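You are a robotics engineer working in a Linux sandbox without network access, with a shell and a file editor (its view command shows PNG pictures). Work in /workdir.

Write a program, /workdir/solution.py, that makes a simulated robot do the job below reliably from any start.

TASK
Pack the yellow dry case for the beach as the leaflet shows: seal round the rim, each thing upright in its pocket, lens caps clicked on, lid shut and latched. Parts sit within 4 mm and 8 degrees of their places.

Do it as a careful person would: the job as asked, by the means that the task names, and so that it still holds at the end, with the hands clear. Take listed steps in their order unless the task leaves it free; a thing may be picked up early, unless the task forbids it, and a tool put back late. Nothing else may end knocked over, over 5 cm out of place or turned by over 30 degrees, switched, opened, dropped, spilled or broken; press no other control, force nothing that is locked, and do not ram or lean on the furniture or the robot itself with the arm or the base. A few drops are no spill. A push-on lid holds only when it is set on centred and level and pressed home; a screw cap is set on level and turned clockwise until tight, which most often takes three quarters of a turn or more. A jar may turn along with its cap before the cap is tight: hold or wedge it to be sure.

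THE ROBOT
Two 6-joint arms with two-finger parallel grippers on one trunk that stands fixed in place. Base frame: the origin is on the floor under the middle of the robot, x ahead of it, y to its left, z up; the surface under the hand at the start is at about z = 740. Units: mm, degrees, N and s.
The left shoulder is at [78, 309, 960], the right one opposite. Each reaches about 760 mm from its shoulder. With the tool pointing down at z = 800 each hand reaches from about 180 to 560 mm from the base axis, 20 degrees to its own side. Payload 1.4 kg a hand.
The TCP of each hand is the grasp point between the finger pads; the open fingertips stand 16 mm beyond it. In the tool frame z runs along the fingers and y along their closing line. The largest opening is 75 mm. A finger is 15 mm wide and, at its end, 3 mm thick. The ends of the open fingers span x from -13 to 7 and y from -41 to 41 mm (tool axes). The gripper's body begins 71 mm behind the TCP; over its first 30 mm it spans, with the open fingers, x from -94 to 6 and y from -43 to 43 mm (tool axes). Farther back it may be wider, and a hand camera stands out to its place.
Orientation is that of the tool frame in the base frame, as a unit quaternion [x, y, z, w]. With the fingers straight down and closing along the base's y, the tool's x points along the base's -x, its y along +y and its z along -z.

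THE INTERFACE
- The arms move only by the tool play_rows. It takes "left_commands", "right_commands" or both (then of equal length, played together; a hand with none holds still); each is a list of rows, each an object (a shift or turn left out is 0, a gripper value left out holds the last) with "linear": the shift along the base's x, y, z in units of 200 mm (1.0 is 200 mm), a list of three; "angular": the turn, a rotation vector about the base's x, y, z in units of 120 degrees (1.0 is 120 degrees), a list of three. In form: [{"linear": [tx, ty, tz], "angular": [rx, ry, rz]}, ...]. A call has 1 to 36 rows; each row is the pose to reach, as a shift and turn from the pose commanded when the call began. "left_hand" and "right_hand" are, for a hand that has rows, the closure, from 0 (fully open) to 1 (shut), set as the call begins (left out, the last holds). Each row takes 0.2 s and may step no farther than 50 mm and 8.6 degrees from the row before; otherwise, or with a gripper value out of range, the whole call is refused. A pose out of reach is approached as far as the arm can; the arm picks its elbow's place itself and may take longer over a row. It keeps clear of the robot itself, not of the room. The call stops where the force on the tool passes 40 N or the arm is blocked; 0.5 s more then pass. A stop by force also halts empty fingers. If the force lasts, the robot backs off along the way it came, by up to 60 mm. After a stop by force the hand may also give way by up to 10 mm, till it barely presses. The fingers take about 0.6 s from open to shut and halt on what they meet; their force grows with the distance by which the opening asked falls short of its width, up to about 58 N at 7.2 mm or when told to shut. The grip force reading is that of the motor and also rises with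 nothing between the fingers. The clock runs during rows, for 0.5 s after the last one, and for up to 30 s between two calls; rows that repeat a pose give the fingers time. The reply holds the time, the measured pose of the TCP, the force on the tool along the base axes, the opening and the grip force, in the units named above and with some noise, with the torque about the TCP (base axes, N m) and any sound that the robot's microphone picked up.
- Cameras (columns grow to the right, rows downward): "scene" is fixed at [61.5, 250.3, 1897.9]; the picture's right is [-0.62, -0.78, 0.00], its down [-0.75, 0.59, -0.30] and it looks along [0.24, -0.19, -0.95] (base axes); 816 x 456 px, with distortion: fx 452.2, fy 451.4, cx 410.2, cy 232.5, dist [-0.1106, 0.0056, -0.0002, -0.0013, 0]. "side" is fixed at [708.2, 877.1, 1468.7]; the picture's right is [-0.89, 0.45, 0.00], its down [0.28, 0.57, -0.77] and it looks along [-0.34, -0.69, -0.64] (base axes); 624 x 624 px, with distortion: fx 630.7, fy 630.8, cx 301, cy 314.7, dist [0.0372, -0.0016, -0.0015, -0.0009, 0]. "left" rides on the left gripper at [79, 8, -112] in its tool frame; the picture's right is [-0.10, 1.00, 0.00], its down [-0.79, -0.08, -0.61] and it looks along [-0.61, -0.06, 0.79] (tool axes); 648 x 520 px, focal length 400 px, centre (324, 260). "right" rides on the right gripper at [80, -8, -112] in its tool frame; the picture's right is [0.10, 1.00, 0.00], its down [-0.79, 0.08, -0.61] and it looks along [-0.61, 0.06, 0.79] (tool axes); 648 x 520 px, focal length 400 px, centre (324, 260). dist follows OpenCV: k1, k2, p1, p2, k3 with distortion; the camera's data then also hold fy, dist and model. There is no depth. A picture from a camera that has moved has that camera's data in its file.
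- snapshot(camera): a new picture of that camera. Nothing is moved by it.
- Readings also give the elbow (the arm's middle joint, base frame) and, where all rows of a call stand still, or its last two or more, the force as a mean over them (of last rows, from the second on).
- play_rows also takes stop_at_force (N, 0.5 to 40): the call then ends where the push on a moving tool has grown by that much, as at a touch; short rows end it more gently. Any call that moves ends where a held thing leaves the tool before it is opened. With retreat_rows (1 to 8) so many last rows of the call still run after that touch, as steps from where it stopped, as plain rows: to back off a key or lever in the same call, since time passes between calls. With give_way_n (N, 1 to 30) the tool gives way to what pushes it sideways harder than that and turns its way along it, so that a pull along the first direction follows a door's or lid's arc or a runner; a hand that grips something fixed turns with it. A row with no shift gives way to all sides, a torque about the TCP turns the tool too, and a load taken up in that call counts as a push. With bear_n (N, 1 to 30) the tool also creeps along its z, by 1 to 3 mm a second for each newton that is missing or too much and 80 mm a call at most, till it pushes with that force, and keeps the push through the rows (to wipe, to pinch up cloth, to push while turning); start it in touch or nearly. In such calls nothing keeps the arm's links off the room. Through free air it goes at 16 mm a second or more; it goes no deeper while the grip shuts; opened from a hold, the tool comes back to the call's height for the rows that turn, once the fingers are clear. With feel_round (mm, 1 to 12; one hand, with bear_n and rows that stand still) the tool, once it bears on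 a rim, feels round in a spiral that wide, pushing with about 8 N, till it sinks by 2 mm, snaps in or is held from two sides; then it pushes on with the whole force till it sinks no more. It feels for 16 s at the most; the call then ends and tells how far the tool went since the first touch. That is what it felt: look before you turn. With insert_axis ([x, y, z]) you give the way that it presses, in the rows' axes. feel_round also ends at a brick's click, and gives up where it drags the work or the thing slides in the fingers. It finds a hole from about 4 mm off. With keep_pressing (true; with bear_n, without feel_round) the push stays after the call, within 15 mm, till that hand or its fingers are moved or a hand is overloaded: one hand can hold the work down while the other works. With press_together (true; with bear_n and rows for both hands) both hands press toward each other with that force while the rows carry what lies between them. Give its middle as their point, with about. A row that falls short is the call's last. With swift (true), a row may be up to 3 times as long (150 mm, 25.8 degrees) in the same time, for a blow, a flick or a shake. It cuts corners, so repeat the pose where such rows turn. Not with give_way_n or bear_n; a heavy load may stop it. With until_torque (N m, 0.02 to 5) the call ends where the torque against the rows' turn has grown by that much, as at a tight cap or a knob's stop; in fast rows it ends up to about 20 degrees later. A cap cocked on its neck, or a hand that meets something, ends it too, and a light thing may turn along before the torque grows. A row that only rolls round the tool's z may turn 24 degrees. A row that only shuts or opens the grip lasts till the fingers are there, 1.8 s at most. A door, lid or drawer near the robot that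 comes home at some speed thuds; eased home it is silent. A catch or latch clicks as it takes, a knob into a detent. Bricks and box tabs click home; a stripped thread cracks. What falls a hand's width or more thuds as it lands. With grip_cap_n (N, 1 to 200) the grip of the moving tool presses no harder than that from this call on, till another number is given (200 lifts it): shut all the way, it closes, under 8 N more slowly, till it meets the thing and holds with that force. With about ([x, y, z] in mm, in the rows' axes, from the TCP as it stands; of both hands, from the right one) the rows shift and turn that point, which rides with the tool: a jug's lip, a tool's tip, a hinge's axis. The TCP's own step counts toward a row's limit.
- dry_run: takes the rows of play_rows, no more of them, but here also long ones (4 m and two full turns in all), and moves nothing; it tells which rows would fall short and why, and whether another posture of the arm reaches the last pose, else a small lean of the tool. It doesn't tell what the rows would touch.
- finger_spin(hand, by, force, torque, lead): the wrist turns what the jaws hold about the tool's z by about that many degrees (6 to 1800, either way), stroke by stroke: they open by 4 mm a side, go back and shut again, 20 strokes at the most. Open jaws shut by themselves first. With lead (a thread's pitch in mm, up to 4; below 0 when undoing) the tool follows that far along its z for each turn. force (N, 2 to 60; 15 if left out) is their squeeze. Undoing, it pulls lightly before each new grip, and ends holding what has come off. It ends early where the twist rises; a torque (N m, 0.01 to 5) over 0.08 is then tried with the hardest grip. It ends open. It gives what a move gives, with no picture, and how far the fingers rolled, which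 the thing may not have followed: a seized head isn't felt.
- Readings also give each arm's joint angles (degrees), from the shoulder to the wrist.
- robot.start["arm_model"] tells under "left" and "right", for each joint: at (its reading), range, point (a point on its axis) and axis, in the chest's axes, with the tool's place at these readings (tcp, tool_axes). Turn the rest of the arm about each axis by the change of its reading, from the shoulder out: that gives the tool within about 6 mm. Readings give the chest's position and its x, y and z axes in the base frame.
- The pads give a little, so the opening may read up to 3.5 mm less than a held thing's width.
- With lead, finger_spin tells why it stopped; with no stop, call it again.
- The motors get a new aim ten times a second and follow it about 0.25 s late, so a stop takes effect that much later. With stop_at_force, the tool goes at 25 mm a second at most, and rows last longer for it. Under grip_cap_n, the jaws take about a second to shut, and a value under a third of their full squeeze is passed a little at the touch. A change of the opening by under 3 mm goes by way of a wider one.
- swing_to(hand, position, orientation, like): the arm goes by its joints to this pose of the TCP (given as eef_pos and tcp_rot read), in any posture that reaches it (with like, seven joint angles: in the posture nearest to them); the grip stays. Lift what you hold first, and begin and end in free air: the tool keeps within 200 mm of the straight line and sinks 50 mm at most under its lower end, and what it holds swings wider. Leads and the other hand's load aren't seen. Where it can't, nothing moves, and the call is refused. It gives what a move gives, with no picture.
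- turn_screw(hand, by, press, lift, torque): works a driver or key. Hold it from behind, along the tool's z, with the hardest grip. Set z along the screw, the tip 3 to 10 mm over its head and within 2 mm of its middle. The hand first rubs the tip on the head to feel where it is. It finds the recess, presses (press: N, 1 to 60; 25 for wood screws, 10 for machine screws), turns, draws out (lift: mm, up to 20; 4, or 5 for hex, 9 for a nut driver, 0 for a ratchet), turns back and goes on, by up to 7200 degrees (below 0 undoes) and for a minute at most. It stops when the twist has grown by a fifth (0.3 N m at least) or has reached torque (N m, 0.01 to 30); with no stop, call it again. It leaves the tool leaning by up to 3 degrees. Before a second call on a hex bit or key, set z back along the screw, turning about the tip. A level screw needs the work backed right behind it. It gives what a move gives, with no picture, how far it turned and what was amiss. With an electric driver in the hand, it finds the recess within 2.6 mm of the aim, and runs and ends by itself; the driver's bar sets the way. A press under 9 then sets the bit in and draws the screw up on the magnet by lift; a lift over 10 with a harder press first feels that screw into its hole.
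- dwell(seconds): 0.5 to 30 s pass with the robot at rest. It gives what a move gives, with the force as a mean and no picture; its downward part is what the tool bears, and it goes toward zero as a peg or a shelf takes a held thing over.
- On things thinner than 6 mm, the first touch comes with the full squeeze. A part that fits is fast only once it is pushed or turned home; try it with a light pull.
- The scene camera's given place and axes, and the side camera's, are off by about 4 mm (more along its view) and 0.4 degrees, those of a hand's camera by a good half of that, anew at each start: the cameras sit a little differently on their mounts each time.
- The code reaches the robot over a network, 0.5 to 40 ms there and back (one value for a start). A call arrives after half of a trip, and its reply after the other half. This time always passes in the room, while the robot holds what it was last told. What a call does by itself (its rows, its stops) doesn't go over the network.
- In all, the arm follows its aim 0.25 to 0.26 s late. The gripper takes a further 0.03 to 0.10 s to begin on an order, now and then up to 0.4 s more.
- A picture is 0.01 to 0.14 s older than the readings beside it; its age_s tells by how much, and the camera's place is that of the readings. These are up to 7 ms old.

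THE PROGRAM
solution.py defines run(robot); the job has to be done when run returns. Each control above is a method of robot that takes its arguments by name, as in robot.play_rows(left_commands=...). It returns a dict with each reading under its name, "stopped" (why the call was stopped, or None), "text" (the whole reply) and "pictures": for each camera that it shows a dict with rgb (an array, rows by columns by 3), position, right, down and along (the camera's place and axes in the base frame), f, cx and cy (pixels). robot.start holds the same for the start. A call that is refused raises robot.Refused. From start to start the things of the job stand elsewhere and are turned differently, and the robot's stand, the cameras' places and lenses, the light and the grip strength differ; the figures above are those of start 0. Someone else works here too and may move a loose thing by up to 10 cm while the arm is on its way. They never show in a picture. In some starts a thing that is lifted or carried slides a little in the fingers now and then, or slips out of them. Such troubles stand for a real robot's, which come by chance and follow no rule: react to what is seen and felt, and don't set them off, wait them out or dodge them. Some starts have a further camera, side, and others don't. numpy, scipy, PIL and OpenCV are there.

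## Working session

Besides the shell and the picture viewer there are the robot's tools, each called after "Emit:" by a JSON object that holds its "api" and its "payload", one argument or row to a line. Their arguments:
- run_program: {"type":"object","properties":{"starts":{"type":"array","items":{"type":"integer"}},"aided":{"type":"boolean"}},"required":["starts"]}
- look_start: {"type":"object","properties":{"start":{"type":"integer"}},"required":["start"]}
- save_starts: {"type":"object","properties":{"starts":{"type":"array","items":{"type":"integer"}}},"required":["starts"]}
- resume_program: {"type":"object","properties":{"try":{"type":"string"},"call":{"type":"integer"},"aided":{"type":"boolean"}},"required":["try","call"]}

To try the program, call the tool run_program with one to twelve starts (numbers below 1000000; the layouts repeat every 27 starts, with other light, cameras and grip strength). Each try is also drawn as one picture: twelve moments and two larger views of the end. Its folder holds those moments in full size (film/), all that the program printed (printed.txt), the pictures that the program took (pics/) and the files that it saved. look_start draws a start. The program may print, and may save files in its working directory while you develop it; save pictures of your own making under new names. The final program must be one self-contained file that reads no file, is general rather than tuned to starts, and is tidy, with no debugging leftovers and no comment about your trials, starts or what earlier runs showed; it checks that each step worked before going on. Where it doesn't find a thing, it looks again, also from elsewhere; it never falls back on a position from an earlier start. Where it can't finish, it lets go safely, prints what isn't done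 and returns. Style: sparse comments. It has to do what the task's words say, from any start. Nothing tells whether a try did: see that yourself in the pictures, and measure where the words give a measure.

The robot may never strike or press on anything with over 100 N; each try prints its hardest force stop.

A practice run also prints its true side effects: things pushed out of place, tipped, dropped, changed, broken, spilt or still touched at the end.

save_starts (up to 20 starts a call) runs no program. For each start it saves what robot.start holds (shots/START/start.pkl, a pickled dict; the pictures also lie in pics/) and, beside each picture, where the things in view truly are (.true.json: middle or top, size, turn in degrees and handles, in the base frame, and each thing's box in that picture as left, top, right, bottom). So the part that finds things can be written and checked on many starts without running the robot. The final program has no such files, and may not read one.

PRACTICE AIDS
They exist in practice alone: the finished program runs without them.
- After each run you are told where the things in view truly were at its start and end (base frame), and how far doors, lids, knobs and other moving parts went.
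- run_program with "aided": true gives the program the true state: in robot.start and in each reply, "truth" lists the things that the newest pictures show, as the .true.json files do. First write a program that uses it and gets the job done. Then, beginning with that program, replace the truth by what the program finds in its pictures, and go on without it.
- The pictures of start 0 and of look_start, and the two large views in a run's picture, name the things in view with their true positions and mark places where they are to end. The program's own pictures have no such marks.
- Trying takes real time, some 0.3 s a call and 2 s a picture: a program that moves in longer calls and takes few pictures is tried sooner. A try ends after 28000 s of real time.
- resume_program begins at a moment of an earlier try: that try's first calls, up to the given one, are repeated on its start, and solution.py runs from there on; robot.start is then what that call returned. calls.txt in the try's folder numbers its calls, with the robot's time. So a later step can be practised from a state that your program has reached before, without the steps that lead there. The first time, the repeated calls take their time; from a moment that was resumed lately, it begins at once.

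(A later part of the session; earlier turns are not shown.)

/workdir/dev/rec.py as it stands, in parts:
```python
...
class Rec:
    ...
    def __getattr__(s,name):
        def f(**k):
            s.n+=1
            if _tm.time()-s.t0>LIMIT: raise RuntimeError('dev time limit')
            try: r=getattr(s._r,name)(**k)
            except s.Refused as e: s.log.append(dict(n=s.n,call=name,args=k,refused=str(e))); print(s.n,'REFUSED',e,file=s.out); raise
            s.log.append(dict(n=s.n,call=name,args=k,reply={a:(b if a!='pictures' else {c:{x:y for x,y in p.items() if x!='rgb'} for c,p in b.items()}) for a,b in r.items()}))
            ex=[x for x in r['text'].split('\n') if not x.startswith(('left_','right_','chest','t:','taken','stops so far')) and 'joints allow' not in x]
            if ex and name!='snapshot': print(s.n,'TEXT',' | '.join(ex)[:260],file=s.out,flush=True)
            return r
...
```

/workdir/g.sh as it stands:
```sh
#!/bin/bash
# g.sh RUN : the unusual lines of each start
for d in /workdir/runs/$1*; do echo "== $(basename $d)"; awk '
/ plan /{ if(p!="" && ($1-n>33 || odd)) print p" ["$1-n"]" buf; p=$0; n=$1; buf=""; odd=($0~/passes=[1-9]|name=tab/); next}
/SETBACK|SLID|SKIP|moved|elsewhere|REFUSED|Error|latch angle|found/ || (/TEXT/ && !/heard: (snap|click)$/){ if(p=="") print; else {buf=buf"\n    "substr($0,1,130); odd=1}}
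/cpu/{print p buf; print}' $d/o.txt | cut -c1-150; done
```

Emit:
{"api": "run_program", "payload": {
  "starts": [39,30,36,46,59,133,128,150,127,66,57,70],
  "aided": true
}}

```text
start 39: the program ran to its end; ended at 1052 s after 524 calls; force stops 0; side effects: none; picture: runs/035_start39/film.png
truly, at the start (base frame, mm): dry case middle [510.0, 104.0, 766.0], turned -90.0 degrees; wide lens middle [456.0, 539.0, 767.0], turned 27.0 degrees; macro lens middle [426.0, 388.0, 771.0], turned -23.0 degrees; spare phone middle [665.0, -142.0, 779.0], turned -86.0 degrees; camera card middle [612.0, -105.0, 762.0], turned -86.0 degrees; camera card middle [618.0, -185.0, 762.0], turned -86.0 degrees; orange power bank middle [542.0, -336.0, 769.0], turned -23.0 degrees; spare battery middle [352.0, 126.0, 766.0], turned 68.0 degrees; spare battery middle [535.0, -160.0, 766.0], turned -38.0 degrees; spare battery middle [483.0, -99.0, 766.0], turned -60.0 degrees; pocket card reader middle [379.0, -122.0, 763.0], turned -91.0 degrees; silica gel canister middle [403.0, -313.0, 763.0], turned 32.0 degrees; case seal middle [678.0, 436.0, 746.0], turned -109.0 degrees; large lens cap middle [346.0, 298.0, 746.0], turned 160.0 degrees; small lens cap middle [432.0, 310.0, 746.0], turned 69.0 degrees; right dry case latch middle [384.0, 37.0, 769.0], turned to 65.0 degrees (shut 0.0, open 65.0)
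truly, at the end (base frame, mm): dry case middle [510.0, 105.0, 766.0], turned -90.0 degrees; wide lens middle [551.0, 190.0, 779.0], turned 146.0 degrees; macro lens middle [470.0, 190.0, 783.0], turned -111.0 degrees; spare phone middle [566.0, 67.0, 785.0], turned -90.0 degrees; camera card middle [453.0, 8.0, 779.0], turned -90.0 degrees; camera card middle [485.0, 7.0, 779.0], turned -90.0 degrees; orange power bank middle [521.0, 90.0, 781.0], turned 89.0 degrees; spare battery middle [468.0, 132.0, 778.0], turned 89.0 degrees; spare battery middle [467.0, 75.0, 778.0], turned -91.0 degrees; spare battery middle [467.0, 103.0, 778.0], turned -92.0 degrees; pocket card reader middle [467.0, 42.0, 775.0], turned -91.0 degrees; silica gel canister middle [522.0, 7.0, 775.0], turned 62.0 degrees; case seal middle [512.0, 104.0, 782.0], turned -90.0 degrees; large lens cap middle [551.0, 190.0, 806.0], turned -35.0 degrees; small lens cap middle [470.0, 190.0, 814.0], turned -67.0 degrees; left dry case latch middle [407.0, 174.0, 787.0], turned to 0.0 degrees (shut 0.0, open 65.0)
truly, parts that move: right dry case latch turns from 0 (shut) to 65 (open) degrees: 65 at the start, -0 to 65 on the way, 0 at the end; left dry case latch turns from 0 (shut) to 65 (open) degrees: 65 at the start, 0 to 65 on the way, 0 at the end; dry case lid turns from 0 (shut) to 122 (open) degrees: 122 at the start, -0 to 122 on the way, -0 at the end
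done

start 30: the program ran to its end; ended at 1132 s after 517 calls; force stops 0; side effects: none; picture: runs/035_start30/film.png
truly, at the start (base frame, mm): dry case middle [557.0, 212.0, 766.0], turned -44.0 degrees; wide lens middle [330.0, 779.0, 767.0], turned -23.0 degrees; macro lens middle [348.0, 440.0, 771.0], turned -178.0 degrees; spare phone middle [553.0, -142.0, 779.0], turned -109.0 degrees; camera card middle [519.0, -88.0, 762.0], turned -109.0 degrees; camera card middle [493.0, -164.0, 762.0], turned -109.0 degrees; orange power bank middle [395.0, -224.0, 769.0], turned 3.0 degrees; spare battery middle [407.0, -47.0, 766.0], turned 21.0 degrees; spare battery middle [342.0, -284.0, 766.0], turned -133.0 degrees; spare battery middle [547.0, -13.0, 766.0], turned 110.0 degrees; pocket card reader middle [283.0, 270.0, 763.0], turned -45.0 degrees; silica gel canister middle [404.0, -133.0, 763.0], turned -100.0 degrees; case seal middle [589.0, 637.0, 746.0], turned -52.0 degrees; large lens cap middle [342.0, 540.0, 746.0], turned -13.0 degrees; small lens cap middle [328.0, 356.0, 746.0], turned -47.0 degrees; left dry case latch middle [422.0, 169.0, 769.0], turned to 65.0 degrees (shut 0.0, open 65.0)
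truly, at the end (base frame, mm): dry case middle [558.0, 212.0, 766.0], turned -44.0 degrees; wide lens middle [525.0, 298.0, 779.0], turned -125.0 degrees; macro lens middle [469.0, 242.0, 783.0], turned 138.0 degrees; spare phone middle [624.0, 226.0, 785.0], turned -44.0 degrees; camera card middle [613.0, 127.0, 779.0], turned -43.0 degrees; camera card middle [590.0, 103.0, 779.0], turned -44.0 degrees; orange power bank middle [578.0, 209.0, 781.0], turned -44.0 degrees; spare battery middle [508.0, 199.0, 778.0], turned 137.0 degrees; spare battery middle [550.0, 159.0, 778.0], turned -44.0 degrees; spare battery middle [530.0, 180.0, 778.0], turned 136.0 degrees; pocket card reader middle [573.0, 137.0, 775.0], turned 136.0 degrees; silica gel canister middle [637.0, 153.0, 775.0], turned -23.0 degrees; case seal middle [558.0, 213.0, 782.0], turned -44.0 degrees; large lens cap middle [525.0, 298.0, 806.0], turned 79.0 degrees; small lens cap middle [469.0, 242.0, 814.0], turned -16.0 degrees; left dry case latch middle [436.0, 184.0, 787.0], turned to 0.0 degrees (shut 0.0, open 65.0)
truly, parts that move: left dry case latch turns from 0 (shut) to 65 (open) degrees: 65 at the start, 0 to 65 on the way, 0 at the end; dry case lid turns from 0 (shut) to 122 (open) degrees: 122 at the start, -0 to 122 on the way, -0 at the end; right dry case latch turns from 0 (shut) to 65 (open) degrees: 65 at the start, 0 to 65 on the way, 0 at the end
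done

start 36: the program ran to its end; ended at 1229 s after 568 calls; force stops 0; side effects: none; picture: runs/035_start36/film.png
truly, at the start (base frame, mm): dry case middle [542.0, 171.0, 766.0], turned -81.0 degrees; wide lens middle [403.0, 689.0, 767.0], turned -151.0 degrees; macro lens middle [436.0, 392.0, 771.0], turned 102.0 degrees; spare phone middle [627.0, -77.0, 779.0], turned -63.0 degrees; camera card middle [564.0, -64.0, 762.0], turned -63.0 degrees; orange power bank middle [439.0, -319.0, 769.0], turned 124.0 degrees; spare battery middle [375.0, 24.0, 766.0], turned 110.0 degrees; spare battery middle [383.0, -210.0, 766.0], turned 22.0 degrees; spare battery middle [516.0, -226.0, 766.0], turned 168.0 degrees; pocket card reader middle [375.0, -145.0, 763.0], turned 124.0 degrees; silica gel canister middle [424.0, -35.0, 763.0], turned -55.0 degrees; case seal middle [693.0, 557.0, 746.0], turned -73.0 degrees; large lens cap middle [478.0, 490.0, 746.0], turned -127.0 degrees; small lens cap middle [391.0, 530.0, 746.0], turned 160.0 degrees; left dry case latch middle [408.0, 220.0, 769.0], turned to 65.0 degrees (shut 0.0, open 65.0); right dry case latch middle [429.0, 86.0, 769.0], turned to 65.0 degrees (shut 0.0, open 65.0)
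truly, at the end (base frame, mm): dry case middle [542.0, 172.0, 766.0], turned -82.0 degrees; wide lens middle [570.0, 261.0, 779.0], turned 173.0 degrees; macro lens middle [490.0, 251.0, 783.0], turned 21.0 degrees; spare phone middle [603.0, 142.0, 785.0], turned -82.0 degrees; camera card middle [533.0, 71.0, 779.0], turned -82.0 degrees; camera card middle [501.0, 68.0, 779.0], turned -81.0 degrees; orange power bank middle [555.0, 157.0, 781.0], turned -82.0 degrees; spare battery middle [496.0, 192.0, 778.0], turned 98.0 degrees; spare battery middle [500.0, 163.0, 778.0], turned 98.0 degrees; spare battery middle [504.0, 136.0, 778.0], turned 98.0 degrees; pocket card reader middle [508.0, 104.0, 775.0], turned 98.0 degrees; silica gel canister middle [568.0, 77.0, 775.0], turned -77.0 degrees; case seal middle [542.0, 172.0, 782.0], turned -82.0 degrees; large lens cap middle [570.0, 261.0, 806.0], turned -134.0 degrees; small lens cap middle [490.0, 251.0, 814.0], turned 63.0 degrees; left dry case latch middle [429.0, 225.0, 787.0], turned to 0.0 degrees (shut 0.0, open 65.0)
truly, parts that move: left dry case latch turns from 0 (shut) to 65 (open) degrees: 65 at the start, 0 to 65 on the way, 0 at the end; right dry case latch turns from 0 (shut) to 65 (open) degrees: 65 at the start, 0 to 65 on the way, 0 at the end; dry case lid turns from 0 (shut) to 122 (open) degrees: 122 at the start, -0 to 122 on the way, -0 at the end
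done

start 46: the program ran to its end; ended at 1046 s after 502 calls; force stops 0; side effects: none; picture: runs/035_start46/film.png
truly, at the start (base frame, mm): dry case middle [454.0, 207.0, 766.0], turned -59.0 degrees; wide lens middle [163.0, 731.0, 767.0], turned 173.0 degrees; macro lens middle [243.0, 617.0, 771.0], turned -176.0 degrees; spare phone middle [522.0, -105.0, 779.0], turned -93.0 degrees; camera card middle [474.0, -62.0, 762.0], turned -93.0 degrees; camera card middle [470.0, -142.0, 762.0], turned -93.0 degrees; orange power bank middle [358.0, -143.0, 769.0], turned -136.0 degrees; spare battery middle [312.0, -67.0, 766.0], turned -179.0 degrees; spare battery middle [191.0, 1.0, 766.0], turned -148.0 degrees; spare battery middle [249.0, 108.0, 766.0], turned -79.0 degrees; pocket card reader middle [262.0, 42.0, 763.0], turned -26.0 degrees; silica gel canister middle [184.0, 70.0, 763.0], turned -7.0 degrees; case seal middle [542.0, 554.0, 746.0], turned 16.0 degrees; large lens cap middle [232.0, 433.0, 746.0], turned -88.0 degrees; small lens cap middle [248.0, 237.0, 746.0], turned 166.0 degrees; right dry case latch middle [381.0, 85.0, 769.0], turned to 65.0 degrees (shut 0.0, open 65.0)
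truly, at the end (base frame, mm): dry case middle [455.0, 211.0, 766.0], turned -61.0 degrees; wide lens middle [449.0, 304.0, 779.0], turned 142.0 degrees; macro lens middle [378.0, 264.0, 783.0], turned 123.0 degrees; spare phone middle [522.0, 204.0, 785.0], turned -61.0 degrees; camera card middle [484.0, 113.0, 779.0], turned -61.0 degrees; camera card middle [454.0, 97.0, 779.0], turned -61.0 degrees; orange power bank middle [473.0, 202.0, 781.0], turned -60.0 degrees; spare battery middle [418.0, 188.0, 778.0], turned 119.0 degrees; spare battery middle [432.0, 163.0, 778.0], turned 119.0 degrees; spare battery middle [404.0, 212.0, 778.0], turned -61.0 degrees; pocket card reader middle [447.0, 135.0, 775.0], turned 119.0 degrees; silica gel canister middle [514.0, 131.0, 775.0], turned -143.0 degrees; case seal middle [456.0, 211.0, 782.0], turned -61.0 degrees; large lens cap middle [449.0, 304.0, 806.0], turned 151.0 degrees; small lens cap middle [378.0, 264.0, 814.0], turned 30.0 degrees; left dry case latch middle [331.0, 219.0, 787.0], turned to 0.0 degrees (shut 0.0, open 65.0)
truly, parts that move: right dry case latch turns from 0 (shut) to 65 (open) degrees: 65 at the start, 0 to 65 on the way, 0 at the end; left dry case latch turns from 0 (shut) to 65 (open) degrees: 65 at the start, 0 to 65 on the way, 0 at the end; dry case lid turns from 0 (shut) to 122 (open) degrees: 122 at the start, -0 to 122 on the way, -0 at the end
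done

start 59: the program ran to its end; ended at 1592 s after 665 calls; force stops 0; side effects: none; picture: runs/035_start59/film.png
truly, at the start (base frame, mm): dry case middle [468.0, 100.0, 766.0], turned -90.0 degrees; wide lens middle [309.0, 238.0, 767.0], turned 27.0 degrees; macro lens middle [340.0, 532.0, 771.0], turned 90.0 degrees; spare phone middle [601.0, -167.0, 779.0], turned -111.0 degrees; camera card middle [568.0, -112.0, 762.0], turned -111.0 degrees; camera card middle [540.0, -187.0, 762.0], turned -111.0 degrees; orange power bank middle [475.0, -132.0, 769.0], turned -83.0 degrees; spare battery middle [336.0, -274.0, 766.0], turned -139.0 degrees; spare battery middle [285.0, 158.0, 766.0], turned 92.0 degrees; spare battery middle [526.0, -341.0, 766.0], turned -147.0 degrees; pocket card reader middle [298.0, -180.0, 763.0], turned 179.0 degrees; silica gel canister middle [438.0, -273.0, 763.0], turned -104.0 degrees; case seal middle [571.0, 443.0, 746.0], turned 33.0 degrees; large lens cap middle [307.0, 633.0, 746.0], turned 161.0 degrees; small lens cap middle [302.0, -2.0, 746.0], turned -17.0 degrees; left dry case latch middle [342.0, 168.0, 769.0], turned to 65.0 degrees (shut 0.0, open 65.0)
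truly, at the end (base frame, mm): dry case middle [469.0, 100.0, 766.0], turned -90.0 degrees; wide lens middle [508.0, 185.0, 779.0], turned -94.0 degrees; macro lens middle [428.0, 185.0, 783.0], turned 160.0 degrees; spare phone middle [522.0, 61.0, 797.0], turned -89.0 degrees; camera card middle [412.0, 2.0, 779.0], turned -90.0 degrees; camera card middle [444.0, 3.0, 779.0], turned -90.0 degrees; orange power bank middle [480.0, 85.0, 781.0], turned -90.0 degrees; spare battery middle [424.0, 99.0, 778.0], turned -90.0 degrees; spare battery middle [424.0, 126.0, 778.0], turned 90.0 degrees; spare battery middle [425.0, 70.0, 778.0], turned -90.0 degrees; pocket card reader middle [424.0, 38.0, 775.0], turned 90.0 degrees; silica gel canister middle [479.0, 3.0, 775.0], turned 135.0 degrees; case seal middle [469.0, 100.0, 782.0], turned 90.0 degrees; large lens cap middle [508.0, 185.0, 806.0], turned 25.0 degrees; small lens cap middle [428.0, 185.0, 814.0], turned -61.0 degrees; left dry case latch middle [343.0, 168.0, 769.0], turned to 65.0 degrees (shut 0.0, open 65.0)
truly, parts that move: left dry case latch turns from 0 (shut) to 65 (open) degrees: 65 at the start, 65 to 65 on the way, 65 at the end; dry case lid turns from 0 (shut) to 122 (open) degrees: 122 at the start, 14.5 to 122 on the way, 14.5 at the end; right dry case latch turns from 0 (shut) to 65 (open) degrees: 65 at the start, 65 to 65 on the way, 65 at the end
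Stopped: the shut case is not to be seen. Not done: latch, latch.

start 133: the program ran to its end; ended at 1009 s after 506 calls; force stops 0; side effects: none; picture: runs/035_start133/film.png
truly, at the start (base frame, mm): dry case middle [511.0, 111.0, 766.0], turned -86.0 degrees; wide lens middle [318.0, 604.0, 767.0], turned -165.0 degrees; macro lens middle [368.0, 407.0, 771.0], turned 40.0 degrees; spare phone middle [533.0, -183.0, 779.0], turned -89.0 degrees; camera card middle [482.0, -144.0, 762.0], turned -89.0 degrees; camera card middle [483.0, -224.0, 762.0], turned -89.0 degrees; orange power bank middle [381.0, -265.0, 769.0], turned -6.0 degrees; spare battery middle [374.0, -109.0, 766.0], turned 22.0 degrees; spare battery middle [274.0, -34.0, 766.0], turned 90.0 degrees; spare battery middle [618.0, -69.0, 766.0], turned 175.0 degrees; pocket card reader middle [617.0, -385.0, 763.0], turned 17.0 degrees; silica gel canister middle [333.0, 70.0, 763.0], turned 16.0 degrees; case seal middle [564.0, 504.0, 746.0], turned -78.0 degrees; large lens cap middle [382.0, 502.0, 746.0], turned 135.0 degrees; small lens cap middle [321.0, 304.0, 746.0], turned -33.0 degrees; left dry case latch middle [381.0, 169.0, 769.0], turned to 65.0 degrees (shut 0.0, open 65.0)
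truly, at the end (base frame, mm): dry case middle [510.0, 112.0, 766.0], turned -87.0 degrees; wide lens middle [544.0, 199.0, 779.0], turned -72.0 degrees; macro lens middle [465.0, 194.0, 783.0], turned -46.0 degrees; spare phone middle [567.0, 77.0, 785.0], turned -87.0 degrees; camera card middle [491.0, 14.0, 779.0], turned -87.0 degrees; camera card middle [461.0, 11.0, 779.0], turned -87.0 degrees; orange power bank middle [522.0, 96.0, 781.0], turned 93.0 degrees; spare battery middle [466.0, 107.0, 778.0], turned 93.0 degrees; spare battery middle [464.0, 137.0, 778.0], turned 93.0 degrees; spare battery middle [467.0, 79.0, 778.0], turned -88.0 degrees; pocket card reader middle [470.0, 48.0, 775.0], turned 93.0 degrees; silica gel canister middle [527.0, 14.0, 775.0], turned -11.0 degrees; case seal middle [510.0, 112.0, 782.0], turned -86.0 degrees; large lens cap middle [544.0, 199.0, 806.0], turned 123.0 degrees; small lens cap middle [465.0, 194.0, 814.0], turned -45.0 degrees; left dry case latch middle [401.0, 174.0, 787.0], turned to 0.0 degrees (shut 0.0, open 65.0)
truly, parts that move: left dry case latch turns from 0 (shut) to 65 (open) degrees: 65 at the start, 0 to 65 on the way, 0 at the end; right dry case latch turns from 0 (shut) to 65 (open) degrees: 65 at the start, 0 to 65 on the way, 0 at the end; dry case lid turns from 0 (shut) to 122 (open) degrees: 122 at the start, -0 to 122 on the way, -0 at the end
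done

start 128: the program ran to its end; ended at 1198 s after 556 calls; force stops 0; side effects: none; picture: runs/035_start128/film.png
truly, at the start (base frame, mm): dry case middle [359.0, 47.0, 766.0], turned -86.0 degrees; wide lens middle [234.0, 509.0, 767.0], turned -60.0 degrees; macro lens middle [243.0, 311.0, 771.0], turned -80.0 degrees; spare phone middle [436.0, -248.0, 779.0], turned -81.0 degrees; camera card middle [381.0, -216.0, 762.0], turned -81.0 degrees; camera card middle [393.0, -295.0, 762.0], turned -81.0 degrees; orange power bank middle [279.0, -246.0, 769.0], turned 8.0 degrees; spare battery middle [323.0, -481.0, 766.0], turned -21.0 degrees; spare battery middle [558.0, -64.0, 766.0], turned 63.0 degrees; spare battery middle [198.0, 40.0, 766.0], turned 64.0 degrees; pocket card reader middle [204.0, -92.0, 763.0], turned -139.0 degrees; silica gel canister middle [256.0, -340.0, 763.0], turned 13.0 degrees; case seal middle [552.0, 433.0, 746.0], turned 75.0 degrees; large lens cap middle [198.0, 384.0, 746.0], turned -89.0 degrees; small lens cap middle [325.0, 284.0, 746.0], turned 91.0 degrees; right dry case latch middle [238.0, -29.0, 769.0], turned to 65.0 degrees (shut 0.0, open 65.0)
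truly, at the end (base frame, mm): dry case middle [376.0, 52.0, 766.0], turned -91.0 degrees; wide lens middle [418.0, 134.0, 779.0], turned -150.0 degrees; macro lens middle [338.0, 137.0, 783.0], turned -169.0 degrees; spare phone middle [431.0, 12.0, 785.0], turned -91.0 degrees; camera card middle [320.0, -46.0, 779.0], turned -91.0 degrees; camera card middle [352.0, -47.0, 779.0], turned -91.0 degrees; orange power bank middle [388.0, 35.0, 781.0], turned 89.0 degrees; spare battery middle [334.0, 51.0, 778.0], turned 89.0 degrees; spare battery middle [333.0, 22.0, 778.0], turned 89.0 degrees; spare battery middle [334.0, 79.0, 778.0], turned 89.0 degrees; pocket card reader middle [332.0, -9.0, 775.0], turned -91.0 degrees; silica gel canister middle [387.0, -46.0, 775.0], turned -64.0 degrees; case seal middle [377.0, 51.0, 782.0], turned 89.0 degrees; large lens cap middle [418.0, 134.0, 806.0], turned -30.0 degrees; small lens cap middle [338.0, 137.0, 814.0], turned 121.0 degrees; left dry case latch middle [273.0, 121.0, 787.0], turned to 0.0 degrees (shut 0.0, open 65.0)
truly, parts that move: right dry case latch turns from 0 (shut) to 65 (open) degrees: 65 at the start, -0 to 65 on the way, 0 at the end; left dry case latch turns from 0 (shut) to 65 (open) degrees: 65 at the start, 0 to 65 on the way, 0 at the end; dry case lid turns from 0 (shut) to 122 (open) degrees: 122 at the start, -0 to 122 on the way, -0 at the end
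done

start 150: the program ran to its end; ended at 971 s after 487 calls; force stops 1, the hardest at 40 N; side effects: none; picture: runs/035_start150/film.png
truly, at the start (base frame, mm): dry case middle [386.0, -11.0, 766.0], turned -92.0 degrees; wide lens middle [315.0, 393.0, 767.0], turned -90.0 degrees; macro lens middle [475.0, 190.0, 771.0], turned -28.0 degrees; spare phone middle [555.0, -267.0, 779.0], turned -101.0 degrees; camera card middle [514.0, -218.0, 762.0], turned -101.0 degrees; camera card middle [499.0, -297.0, 762.0], turned -101.0 degrees; orange power bank middle [551.0, -451.0, 769.0], turned -161.0 degrees; spare battery middle [280.0, -401.0, 766.0], turned -90.0 degrees; spare battery middle [357.0, -344.0, 766.0], turned 93.0 degrees; spare battery middle [320.0, -205.0, 766.0], turned -69.0 degrees; pocket card reader middle [252.0, -215.0, 763.0], turned 51.0 degrees; silica gel canister middle [415.0, -204.0, 763.0], turned -41.0 degrees; case seal middle [590.0, 368.0, 746.0], turned -8.0 degrees; large lens cap middle [296.0, 296.0, 746.0], turned -98.0 degrees; small lens cap middle [285.0, 191.0, 746.0], turned 73.0 degrees; left dry case latch middle [264.0, 62.0, 769.0], turned to 65.0 degrees (shut 0.0, open 65.0)
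truly, at the end (base frame, mm): dry case middle [407.0, -12.0, 766.0], turned -89.0 degrees; wide lens middle [444.0, 74.0, 779.0], turned -173.0 degrees; macro lens middle [364.0, 72.0, 783.0], turned -117.0 degrees; spare phone middle [462.0, -48.0, 785.0], turned -89.0 degrees; camera card middle [353.0, -112.0, 779.0], turned -89.0 degrees; camera card middle [385.0, -111.0, 779.0], turned -89.0 degrees; orange power bank middle [420.0, -28.0, 781.0], turned -89.0 degrees; spare battery middle [364.0, -15.0, 778.0], turned -89.0 degrees; spare battery middle [363.0, 14.0, 778.0], turned 91.0 degrees; spare battery middle [365.0, -43.0, 778.0], turned -88.0 degrees; pocket card reader middle [366.0, -74.0, 775.0], turned 91.0 degrees; silica gel canister middle [421.0, -109.0, 775.0], turned 50.0 degrees; case seal middle [408.0, -11.0, 782.0], turned -89.0 degrees; large lens cap middle [444.0, 74.0, 806.0], turned 143.0 degrees; small lens cap middle [364.0, 72.0, 814.0], turned 59.0 degrees; right dry case latch middle [305.0, -82.0, 787.0], turned to 0.1 degrees (shut 0.0, open 65.0)
truly, parts that move: left dry case latch turns from 0 (shut) to 65 (open) degrees: 65 at the start, -0 to 65 on the way, 0.1 at the end; right dry case latch turns from 0 (shut) to 65 (open) degrees: 65 at the start, 0.1 to 65 on the way, 0.1 at the end; dry case lid turns from 0 (shut) to 122 (open) degrees: 122 at the start, -0 to 122 on the way, -0 at the end
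done

start 127: the program ran to its end; ended at 982 s after 484 calls; force stops 0; side effects: none; picture: runs/035_start127/film.png
truly, at the start (base frame, mm): dry case middle [454.0, 207.0, 766.0], turned -59.0 degrees; wide lens middle [163.0, 731.0, 767.0], turned 173.0 degrees; macro lens middle [243.0, 618.0, 771.0], turned -176.0 degrees; spare phone middle [522.0, -105.0, 779.0], turned -93.0 degrees; camera card middle [474.0, -62.0, 762.0], turned -93.0 degrees; camera card middle [470.0, -142.0, 762.0], turned -93.0 degrees; orange power bank middle [358.0, -143.0, 769.0], turned -136.0 degrees; spare battery middle [312.0, -67.0, 766.0], turned -179.0 degrees; spare battery middle [191.0, 2.0, 766.0], turned -148.0 degrees; spare battery middle [249.0, 108.0, 766.0], turned -79.0 degrees; pocket card reader middle [262.0, 42.0, 763.0], turned -26.0 degrees; silica gel canister middle [184.0, 71.0, 763.0], turned -7.0 degrees; case seal middle [542.0, 554.0, 746.0], turned 16.0 degrees; large lens cap middle [232.0, 433.0, 746.0], turned -88.0 degrees; small lens cap middle [248.0, 237.0, 746.0], turned 166.0 degrees; left dry case latch middle [311.0, 202.0, 769.0], turned to 65.0 degrees (shut 0.0, open 65.0)
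truly, at the end (base frame, mm): dry case middle [454.0, 207.0, 766.0], turned -59.0 degrees; wide lens middle [445.0, 300.0, 779.0], turned 114.0 degrees; macro lens middle [376.0, 260.0, 783.0], turned 125.0 degrees; spare phone middle [522.0, 203.0, 785.0], turned -59.0 degrees; camera card middle [484.0, 110.0, 779.0], turned -59.0 degrees; camera card middle [456.0, 94.0, 779.0], turned -58.0 degrees; orange power bank middle [472.0, 200.0, 781.0], turned 120.0 degrees; spare battery middle [417.0, 184.0, 778.0], turned 121.0 degrees; spare battery middle [431.0, 158.0, 778.0], turned 121.0 degrees; spare battery middle [403.0, 209.0, 778.0], turned -59.0 degrees; pocket card reader middle [447.0, 130.0, 775.0], turned 121.0 degrees; silica gel canister middle [513.0, 128.0, 775.0], turned -145.0 degrees; case seal middle [453.0, 208.0, 782.0], turned -59.0 degrees; large lens cap middle [445.0, 300.0, 806.0], turned -162.0 degrees; small lens cap middle [376.0, 260.0, 814.0], turned -13.0 degrees; left dry case latch middle [329.0, 213.0, 787.0], turned to 0.0 degrees (shut 0.0, open 65.0)
truly, parts that move: left dry case latch turns from 0 (shut) to 65 (open) degrees: 65 at the start, 0 to 65 on the way, 0 at the end; right dry case latch turns from 0 (shut) to 65 (open) degrees: 65 at the start, 0 to 65 on the way, 0 at the end; dry case lid turns from 0 (shut) to 122 (open) degrees: 122 at the start, -0 to 122 on the way, -0 at the end
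done

start 66: the program ran to its end; ended at 1357 s after 634 calls; force stops 0; side effects: none; picture: runs/035_start66/film.png
truly, at the start (base frame, mm): dry case middle [510.0, 104.0, 766.0], turned -90.0 degrees; wide lens middle [456.0, 539.0, 767.0], turned 27.0 degrees; macro lens middle [426.0, 388.0, 771.0], turned -23.0 degrees; spare phone middle [665.0, -142.0, 779.0], turned -86.0 degrees; camera card middle [612.0, -105.0, 762.0], turned -86.0 degrees; camera card middle [618.0, -185.0, 762.0], turned -86.0 degrees; orange power bank middle [542.0, -336.0, 769.0], turned -23.0 degrees; spare battery middle [352.0, 126.0, 766.0], turned 68.0 degrees; spare battery middle [535.0, -160.0, 766.0], turned -38.0 degrees; spare battery middle [483.0, -99.0, 766.0], turned -60.0 degrees; pocket card reader middle [379.0, -122.0, 763.0], turned -91.0 degrees; silica gel canister middle [403.0, -313.0, 763.0], turned 32.0 degrees; case seal middle [678.0, 436.0, 746.0], turned -109.0 degrees; large lens cap middle [346.0, 298.0, 746.0], turned 160.0 degrees; small lens cap middle [432.0, 310.0, 746.0], turned 69.0 degrees; left dry case latch middle [385.0, 173.0, 769.0], turned to 65.0 degrees (shut 0.0, open 65.0)
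truly, at the end (base frame, mm): dry case middle [510.0, 104.0, 766.0], turned -90.0 degrees; wide lens middle [550.0, 188.0, 779.0], turned 147.0 degrees; macro lens middle [470.0, 189.0, 783.0], turned -114.0 degrees; spare phone middle [566.0, 67.0, 785.0], turned -90.0 degrees; camera card middle [485.0, 7.0, 779.0], turned -90.0 degrees; camera card middle [455.0, 6.0, 779.0], turned -90.0 degrees; orange power bank middle [522.0, 89.0, 781.0], turned 90.0 degrees; spare battery middle [467.0, 131.0, 778.0], turned 89.0 degrees; spare battery middle [466.0, 74.0, 778.0], turned 90.0 degrees; spare battery middle [466.0, 102.0, 778.0], turned -90.0 degrees; pocket card reader middle [467.0, 43.0, 775.0], turned -90.0 degrees; silica gel canister middle [521.0, 7.0, 775.0], turned 63.0 degrees; case seal middle [510.0, 104.0, 782.0], turned -90.0 degrees; large lens cap middle [550.0, 188.0, 806.0], turned 40.0 degrees; small lens cap middle [470.0, 189.0, 814.0], turned -52.0 degrees; left dry case latch middle [406.0, 172.0, 787.0], turned to 0.0 degrees (shut 0.0, open 65.0)
truly, parts that move: left dry case latch turns from 0 (shut) to 65 (open) degrees: 65 at the start, 0 to 65 on the way, 0 at the end; right dry case latch turns from 0 (shut) to 65 (open) degrees: 65 at the start, 0.1 to 65 on the way, 0.1 at the end; dry case lid turns from 0 (shut) to 122 (open) degrees: 122 at the start, -0 to 122 on the way, -0 at the end
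done

start 57: the program ran to its end; ended at 1135 s after 525 calls; force stops 0; side effects: none; picture: runs/035_start57/film.png
truly, at the start (base frame, mm): dry case middle [557.0, 212.0, 766.0], turned -44.0 degrees; wide lens middle [330.0, 779.0, 767.0], turned -23.0 degrees; macro lens middle [348.0, 440.0, 771.0], turned -178.0 degrees; spare phone middle [553.0, -142.0, 779.0], turned -109.0 degrees; camera card middle [519.0, -88.0, 762.0], turned -109.0 degrees; camera card middle [493.0, -164.0, 762.0], turned -109.0 degrees; orange power bank middle [395.0, -224.0, 769.0], turned 3.0 degrees; spare battery middle [407.0, -47.0, 766.0], turned 21.0 degrees; spare battery middle [342.0, -284.0, 766.0], turned -133.0 degrees; spare battery middle [547.0, -13.0, 766.0], turned 110.0 degrees; pocket card reader middle [283.0, 270.0, 763.0], turned -45.0 degrees; silica gel canister middle [404.0, -133.0, 763.0], turned -100.0 degrees; case seal middle [589.0, 637.0, 746.0], turned -52.0 degrees; large lens cap middle [342.0, 540.0, 746.0], turned -13.0 degrees; small lens cap middle [328.0, 356.0, 746.0], turned -47.0 degrees; left dry case latch middle [422.0, 169.0, 769.0], turned to 65.0 degrees (shut 0.0, open 65.0)
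truly, at the end (base frame, mm): dry case middle [557.0, 212.0, 766.0], turned -44.0 degrees; wide lens middle [524.0, 300.0, 779.0], turned -22.0 degrees; macro lens middle [469.0, 241.0, 783.0], turned 16.0 degrees; spare phone middle [624.0, 226.0, 785.0], turned -44.0 degrees; camera card middle [613.0, 127.0, 779.0], turned -44.0 degrees; camera card middle [590.0, 103.0, 779.0], turned -44.0 degrees; orange power bank middle [578.0, 209.0, 781.0], turned -43.0 degrees; spare battery middle [508.0, 200.0, 778.0], turned 137.0 degrees; spare battery middle [550.0, 159.0, 778.0], turned -45.0 degrees; spare battery middle [529.0, 179.0, 778.0], turned 136.0 degrees; pocket card reader middle [573.0, 138.0, 775.0], turned 136.0 degrees; silica gel canister middle [637.0, 153.0, 775.0], turned -24.0 degrees; case seal middle [557.0, 213.0, 782.0], turned -44.0 degrees; large lens cap middle [524.0, 300.0, 806.0], turned 108.0 degrees; small lens cap middle [469.0, 241.0, 814.0], turned 44.0 degrees; left dry case latch middle [436.0, 184.0, 787.0], turned to 0.0 degrees (shut 0.0, open 65.0)
truly, parts that move: left dry case latch turns from 0 (shut) to 65 (open) degrees: 65 at the start, 0 to 65 on the way, 0 at the end; dry case lid turns from 0 (shut) to 122 (open) degrees: 122 at the start, -0 to 122 on the way, -0 at the end; right dry case latch turns from 0 (shut) to 65 (open) degrees: 65 at the start, 0.1 to 65 on the way, 0.1 at the end
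done

start 70: the program ran to its end; ended at 1299 s after 603 calls; force stops 0; side effects: none; picture: runs/035_start70/film.png
truly, at the start (base frame, mm): dry case middle [522.0, 114.0, 766.0], turned -88.0 degrees; wide lens middle [336.0, 538.0, 767.0], turned -62.0 degrees; macro lens middle [414.0, 421.0, 771.0], turned 69.0 degrees; spare phone middle [664.0, -213.0, 779.0], turned -99.0 degrees; camera card middle [620.0, -166.0, 762.0], turned -99.0 degrees; camera card middle [608.0, -245.0, 762.0], turned -99.0 degrees; orange power bank middle [445.0, -260.0, 769.0], turned 168.0 degrees; spare battery middle [366.0, -332.0, 766.0], turned -33.0 degrees; spare battery middle [367.0, -168.0, 766.0], turned 123.0 degrees; spare battery middle [543.0, -124.0, 766.0], turned 161.0 degrees; pocket card reader middle [636.0, -362.0, 763.0], turned -125.0 degrees; silica gel canister middle [350.0, -6.0, 763.0], turned 115.0 degrees; case seal middle [602.0, 436.0, 746.0], turned -91.0 degrees; large lens cap middle [427.0, 638.0, 746.0], turned 9.0 degrees; small lens cap middle [357.0, 293.0, 746.0], turned 23.0 degrees; left dry case latch middle [395.0, 178.0, 769.0], turned to 65.0 degrees (shut 0.0, open 65.0)
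truly, at the end (base frame, mm): dry case middle [523.0, 114.0, 766.0], turned -88.0 degrees; wide lens middle [559.0, 200.0, 779.0], turned -91.0 degrees; macro lens middle [479.0, 197.0, 783.0], turned -19.0 degrees; spare phone middle [580.0, 79.0, 785.0], turned -88.0 degrees; camera card middle [471.0, 15.0, 779.0], turned -88.0 degrees; camera card middle [503.0, 16.0, 779.0], turned -88.0 degrees; orange power bank middle [535.0, 100.0, 781.0], turned -88.0 degrees; spare battery middle [480.0, 112.0, 778.0], turned 92.0 degrees; spare battery middle [478.0, 140.0, 778.0], turned 92.0 degrees; spare battery middle [480.0, 83.0, 778.0], turned -89.0 degrees; pocket card reader middle [482.0, 51.0, 775.0], turned -88.0 degrees; silica gel canister middle [538.0, 16.0, 775.0], turned 102.0 degrees; case seal middle [523.0, 114.0, 782.0], turned -88.0 degrees; large lens cap middle [559.0, 200.0, 806.0], turned -34.0 degrees; small lens cap middle [479.0, 197.0, 814.0], turned -111.0 degrees; left dry case latch middle [416.0, 179.0, 787.0], turned to 0.0 degrees (shut 0.0, open 65.0)
truly, parts that move: left dry case latch turns from 0 (shut) to 65 (open) degrees: 65 at the start, -0 to 65 on the way, 0 at the end; right dry case latch turns from 0 (shut) to 65 (open) degrees: 65 at the start, 0 to 65 on the way, 0 at the end; dry case lid turns from 0 (shut) to 122 (open) degrees: 122 at the start, -0 to 122 on the way, -0 at the end
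done
```

```bash
cd /workdir; sed -i 's/\&\& !\/heard: (snap|click)\$\//\&\& !\/heard: (snap|click)$\/ \&\& !\/TEXT head pan[^|]*$\//' g.sh; sed -i "s/'taken','stops so far'/'taken','stops so far','head pan'/" dev/rec.py; sed -i 's/ | head pan, tilt: \[[^]]*\]//; s/head pan, tilt: \[[^]]*\] | //' runs/035*/o.txt; ./g.sh 035 | grep -v "name=lid\|cpu\|name=latch\|heard: thud$" | cut -c1-130
```

```text
== 035_start127
== 035_start128
54 plan name=seal hand=left cost=0.9 passes=0 tilt=10 [35]
165 plan name=small cap hand=left cost=0.8 passes=0 tilt=5 [40]
    186 TEXT the left tool went since the first touch: [0.5, -2.2, -2.1]
311 plan name=battery hand=right cost=10.3 passes=0 tilt=30 [47]
    533 case moved r=[-6.5 14.3 -2.5 -0.1 -0.2 -5. ]
    533 latch angle=65
== 035_start133
49 plan name=seal hand=left cost=0.9 passes=0 tilt=5 [34]
380 plan name=card hand=right cost=1.1 passes=0 tilt=30 [31]
    403 TEXT the right tool went since the first touch: [-0.8, 2.3, -12.3] | stopped in row 3 (right hand): it sank and bears agai
== 035_start150
44 plan name=seal hand=left cost=0.9 passes=0 tilt=5 [35]
385 plan name=card hand=right cost=0.7 passes=0 tilt=25 [31]
    407 TEXT the right tool went since the first touch: [-2.3, -0.8, -0.2]
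    410 TEXT stopped in row 1 (right hand): the force on the tool passed its limit at 40 N (the readings are from after the stop);
== 035_start30
51 plan name=seal hand=left cost=1.7 passes=0 tilt=30 [35]
138 plan name=large cap hand=left cost=0.8 passes=0 tilt=5 [31]
    162 TEXT the left tool went since the first touch: [1.5, -0.4, -4.3]
222 plan name=phone hand=right cost=8.5 passes=1 tilt=65 [43]
427 plan name=card hand=left cost=16.9 passes=0 tilt=35 [34]
    453 TEXT the left tool went since the first touch: [-0.4, -0.5, 0.1]
== 035_start36
48 plan name=seal hand=left cost=2.8 passes=0 tilt=45 [35]
187 plan name=power bank hand=left cost=12.6 passes=2 tilt=65 [53]
240 plan name=phone hand=left cost=21.7 passes=2 tilt=55 [50]
448 plan name=card hand=right cost=20.4 passes=2 tilt=10 [56]
    496 TEXT the right tool went since the first touch: [-0.9, -3.0, 0.9]
== 035_start39
101 plan name=macro lens hand=left cost=0.0 passes=0 tilt=0 [31]
    125 TEXT the left tool went since the first touch: [-0.5, -0.1, 0.3]
158 plan name=small cap hand=left cost=0.8 passes=0 tilt=5 [32]
    181 TEXT the left tool went since the first touch: [-0.6, 1.8, -5.7] | stopped in row 3 (left hand): it sank and bears again, 
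217 plan name=phone hand=right cost=24.3 passes=1 tilt=40 [40]
311 plan name=battery hand=right cost=1.6 passes=0 tilt=30 [30]
    334 TEXT the right tool went since the first touch: [0.1, 0.0, 0.2]
394 plan name=card hand=right cost=9.6 passes=0 tilt=45 [7]
    396 elsewhere d=[2.4 -1.3 1.3 -0.4 1. 0.4] room=4.9 slack=0.8
    396 SETBACK why=the card needs another grasp
== 035_start46
62 plan name=seal hand=left cost=0.9 passes=0 tilt=5 [34]
406 plan name=card hand=left cost=5.1 passes=0 tilt=40 [32]
    430 TEXT the left tool went since the first touch: [0.7, 2.9, 0.0]
== 035_start57
53 plan name=seal hand=left cost=1.7 passes=0 tilt=30 [35]
113 plan name=macro lens hand=left cost=0.0 passes=0 tilt=0 [10]
    115 SETBACK why=the macro lens is not where it was
149 plan name=large cap hand=left cost=0.8 passes=0 tilt=5 [34]
    174 TEXT the left tool went since the first touch: [-0.1, 1.2, -5.2] | stopped in row 3 (left hand): it sank and bears again, 
236 plan name=phone hand=right cost=8.5 passes=1 tilt=65 [42]
330 plan name=battery hand=left cost=3.8 passes=0 tilt=50 [28]
    343 SLID name=battery q=0.94/93
437 plan name=card hand=left cost=13.9 passes=0 tilt=40 [33]
    452 SLID name=card q=0.94/19
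    461 TEXT the left tool went since the first touch: [-0.2, 0.0, -12.5] | stopped in row 3 (left hand): it sank and bears again,
== 035_start59
45 plan name=seal hand=left cost=1.1 passes=0 tilt=15 [35]
104 plan name=macro lens hand=left cost=0.0 passes=0 tilt=0 [24]
    112 SETBACK why=the macro lens is not in the fingers
    113 TEXT stopped in row 1 (left hand): the held thing left the tool; the commanded pose is now the measured one
128 plan name=macro lens hand=left cost=5.2 passes=1 tilt=105 [46]
    148 TEXT stopped in row 5 (right hand): the arm was blocked; the commanded pose is now the measured one
    150 TEXT stopped in row 5 (right hand): the arm was blocked; the commanded pose is now the measured one
174 plan name=large cap hand=left cost=0.8 passes=0 tilt=5 [28]
    195 TEXT the left tool went since the first touch: [-1.3, 1.6, -4.9] | heard: snap | stopped in row 3 (left hand): it sank and
202 plan name=small cap hand=left cost=0.8 passes=0 tilt=5 [32]
    225 TEXT the left tool went since the first touch: [0.9, 2.1, -5.8] | stopped in row 3 (left hand): it sank and bears again, o
262 plan name=phone hand=right cost=2.7 passes=0 tilt=45 [29]
    274 TEXT stopped in row 7 (right hand): the held thing left the tool; the commanded pose is now the measured one
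    275 SETBACK why=the right arm was stopped on its way: stopped in row 7 (right hand): the held thing left the tool; the command
291 plan name=phone hand=right cost=8.4 passes=1 tilt=90 [85]
    330 TEXT the left tool went since the first touch: [-2.9, -0.9, 0.8]
    346 TEXT the left tool went since the first touch: [2.9, 2.3, -6.3]
    364 TEXT the left tool went since the first touch: [-1.7, -0.3, -4.3]
431 plan name=battery hand=right cost=1.0 passes=0 tilt=20 [25]
    442 SLID name=battery q=0.81/118
510 plan name=card hand=right cost=0.3 passes=0 tilt=15 [87]
    533 TEXT the right tool went since the first touch: [0.4, -0.2, 0.4]
    548 TEXT the right tool went since the first touch: [0.2, -0.3, 0.1]
    561 TEXT the right tool went since the first touch: [0.2, -0.4, 0.4]
    577 TEXT the right tool went since the first touch: [0.4, -0.7, 0.3]
    650 case moved r=[-2.5 -3.6 -11. -0.3 0.4 -0.1]
    653 TEXT right hand out of reach, approached as far as the arm can: row 2 (row 2: the arm would meet the robot's body; short b
    664 SETBACK why=the shut case is not to be seen
== 035_start66
208 plan name=phone hand=right cost=25.9 passes=1 tilt=20 [38]
    216 SLID name=phone q=0.97/67
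    218 SLID name=phone q=0.87/71
246 plan name=battery hand=left cost=0.3 passes=0 tilt=0 [131]
    271 TEXT the left tool went since the first touch: [0.2, 0.1, 0.1]
    285 TEXT the left tool went since the first touch: [0.2, -0.8, 0.8]
    297 TEXT the left tool went since the first touch: [-5.3, 2.3, -22.2] | stopped in row 3 (left hand): it sank and bears again,
    312 TEXT the left tool went since the first touch: [-1.7, 1.9, -23.1] | stopped in row 3 (left hand): it sank and bears again,
    327 TEXT the left tool went since the first touch: [0.4, -0.6, 0.3]
    345 TEXT the left tool went since the first touch: [0.5, -0.2, 0.1]
    361 TEXT the left tool went since the first touch: [0.2, -0.8, 0.1]
    364 SETBACK why=the battery does not go in
431 plan name=battery hand=right cost=1.6 passes=0 tilt=30 [31]
    455 TEXT the right tool went since the first touch: [-0.1, -0.7, 0.1]
== 035_start70
45 plan name=seal hand=left cost=0.9 passes=0 tilt=5 [17]
    51 SETBACK why=the seal is not in the fingers
62 plan name=seal hand=left cost=2.0 passes=0 tilt=30 [35]
223 plan name=phone hand=right cost=20.0 passes=1 tilt=35 [48]
    248 SLID name=phone q=0.88/101
    253 SLID name=phone q=0.92/79
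    262 TEXT the left tool went since the first touch: [-4.4, -3.0, -22.5] | stopped in row 3 (left hand): it sank and bears again
399 plan name=card hand=right cost=4.9 passes=0 tilt=35 [7]
    401 elsewhere d=[3.2 0.3 1.3 0.7 6.2 -0.5] room=4.6 slack=-0.2
    401 SETBACK why=the card needs another grasp
406 plan name=card hand=right cost=5.9 passes=0 tilt=50 [7]
    408 elsewhere d=[0.1 -0.4 0.3 0.9 5.8 -0.1] room=6.0 slack=-0.0
    408 SETBACK why=the card needs another grasp
413 plan name=card hand=right cost=11.3 passes=0 tilt=35 [90]
    436 TEXT the right tool went since the first touch: [-0.6, -0.8, 0.7]
    452 TEXT the right tool went since the first touch: [-0.1, -0.7, 0.4]
    468 TEXT the right tool went since the first touch: [-0.5, -0.6, 0.5]
    484 TEXT the right tool went since the first touch: [-0.7, -0.6, 0.4]
503 plan name=card hand=right cost=11.4 passes=0 tilt=55 [33]
    527 TEXT the right tool went since the first touch: [0.4, -5.5, -12.1] | stopped in row 3 (right hand): it sank and bears agai
```

```bash
cd /workdir; awk '$1>=291 && $1<=376' runs/035_start59/o.txt | grep -v " case d=\| spot " | cut -c1-140 | sed 's/ name=phone//' ; awk '$1>=628' runs/035_start59/o.txt | cut -c1-110
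```

```text
291 plan hand=right cost=8.4 passes=1 tilt=90
298 at grip miss=[0.2 -0.3 0.8 -0.1 -0. -0.1]
299 gripped width=65.4 slid=[-0.1 -0. -0.8 0. 0.1 0. ] force=50.5
302 held kept=0.86 slid=0.87 d=[-0.2 0.1 0.1 0.1 -0.3 0.2] wide=[-0.2 0.1 -0.3] q=0.87/119
305 held kept=0.87 slid=0.89 d=[-0.2 0. 0.1 0.4 -0.3 0.4] wide=[0.1 -0.1 -0.3] q=0.85/238
308 meet d=[0.9 2. -0.1 -0.9 -0.2 0.5] q=0.92/81
312 at grip miss=[-0.5 -0.5 2.1 -0.1 0.1 -0.3]
313 gripped width=8.7 slid=[-1.7 0. -1. 0. -0.3 0. ] force=50.7
317 held kept=0.98 slid=0.98 d=[-1.2 0. 0.4 -0.1 0.1 -0. ] wide=[-1.5 0.8 -0. ] q=0.98/88
319 held kept=0.98 slid=0.99 d=[-0.9 0.1 -0.1 -0. 0.2 -0.1] wide=[-0.7 -0.3 0.2] q=0.94/174
321 held kept=0.99 slid=0.99 d=[-0.6 0.1 -0.4 -0. 0.3 -0.1] wide=[-0.6 -0.3 0.3] q=0.95/264
324 over off=[-1.6 -1.2 1.5 -0.1 0.1 -0.2] lead=[-0.2 -2. 3. -0.1 -0.4 0. ]
325 down feels=False off=[0.6 0.9 -1. 0.5 -0.4 -0.1] lead=[-1.7 -0.3 -4.1 0.3 0.2 0. ]
329 over off=[0.3 1.2 5.2 0.2 0.2 -0.1] lead=[-0.9 -0.5 0.4 -0.1 -0.2 0. ]
330 TEXT the left tool went since the first touch: [-2.9, -0.9, 0.8]
330 down feels=True off=[3.1 -0.1 -0.1 3.5 0.3 0.7] lead=[0. 0. 0. 0. 0. -0.]
334 held kept=0.97 slid=0.97 d=[-0.6 0.1 -0.2 -0.3 1.1 -0.1] wide=[-0.5 -0.3 1.2] q=0.97/88
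337 held kept=0.9 slid=0.91 d=[-0.6 0.1 -0.2 -0.2 1.1 -0.1] wide=[-0.4 -0.5 1.2] q=0.94/178
340 over off=[-2. 0.1 2.8 0.1 -0.3 -0.1] lead=[2.5 -0.3 1.9 0.2 -0.7 0. ]
341 down feels=False off=[-1.3 1.1 -1. 0.4 -0.4 0.2] lead=[1.9 0.3 -3.9 0.3 -0.3 -0.2]
345 over off=[-3.7 -0.5 1.8 -0. 0. -0.2] lead=[2.9 -0. 1.9 0.1 -0.8 0.2]
346 TEXT the left tool went since the first touch: [2.9, 2.3, -6.3]
346 down feels=True off=[-10.5 1.8 -7.3 -1.4 4.1 -0. ] lead=[0. 0. 0. 0. 0. 0.]
348 home off=[-6.5 0.8 -16.9 -1.5 3.1 0.1] lead=[0.9 2.9 -12.7 1.1 -0.1 -0.1]
352 held kept=0.77 slid=0.95 d=[2.9 0.2 1.9 0.2 3. -0.7] wide=[0. -1.5 10.4] q=0.76/91
355 held kept=0.83 slid=0.95 d=[4. 0.3 2.5 0.4 3.7 -0.8] wide=[0.1 -1.6 10.3] q=0.82/180
358 over off=[2.8 0.9 4. 0.1 -0.2 0.2] lead=[-1.3 1.2 -1.6 0.4 0.2 -0.3]
359 down feels=False off=[5.1 2. -0.7 0.4 -1.1 0.2] lead=[-2.1 2.4 -6.4 1.4 0.5 -0.3]
363 over off=[1.7 0.4 3.4 0.1 0.4 -0.1] lead=[-1.9 0.5 -2.6 -0.2 0.3 -0.1]
364 TEXT the left tool went since the first touch: [-1.7, -0.3, -4.3]
364 down feels=True off=[-3.5 0.2 -19. 1.1 1.7 0.5] lead=[0. 0. 0. -0. 0. -0.]
366 home off=[-2. -0.4 -22.5 1. 0.9 0.6] lead=[0.4 0.5 -8.8 0.9 -0.2 -0. ]
370 inspect qs=[52.9 83.7 86.3] high=19.9 q=0.86/61
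372 inspect qs=[62.9 45.9 54.9] high=7.1 q=0.63/116
372 ck 
376 plan name=battery hand=left cost=0.3 passes=0 tilt=0
631 handle d=[-1.2 0.8 -0.2 0.3 0.4 0.1] q=0.73/289
636 swing at=107.5 lead=[-0.2 -3.2 -0.8] width=44.1
637 swing at=92.5 lead=[0. -3.7 -2.4] width=44.1
638 swing at=78.5 lead=[-0.1 -6.8 -5. ] width=44.1
639 swing at=63.0 lead=[0.6 -5.4 -7.2] width=44.1
640 swing at=45.0 lead=[1.4 4.6 -1.9] width=44.1
641 swing at=29.5 lead=[1.5 6.6 0.4] width=44.1
642 swing at=15.0 lead=[1.2 5.5 -0.6] width=44.1
643 swing at=4.0 lead=[1.7 -9.1 -13.7] width=42.9
650 case d=[-2.5 -3.6 -11. -0.3 0.4 -0.1] q=0.63/151
650 case moved r=[-2.5 -3.6 -11. -0.3 0.4 -0.1]
650 plan name=latch hand=right end=0 yaw=-90 tilts=[-20. -25.]
653 TEXT right hand out of reach, approached as far as the arm can: row 2 (row 2: the arm would meet the robot
660 case d=[2.6 5.2 3.4 0.3 -0.8 0.5] q=0.45/138
662 case d=[-2.1 -0. 2.8 0.4 0.9 -1.2] q=0.45/203
664 case d=[-2.2 11.4 -4.4 -0.2 0.6 -0. ] q=0.45/232
664 SETBACK why=the shut case is not to be seen
665 cpu 94
```

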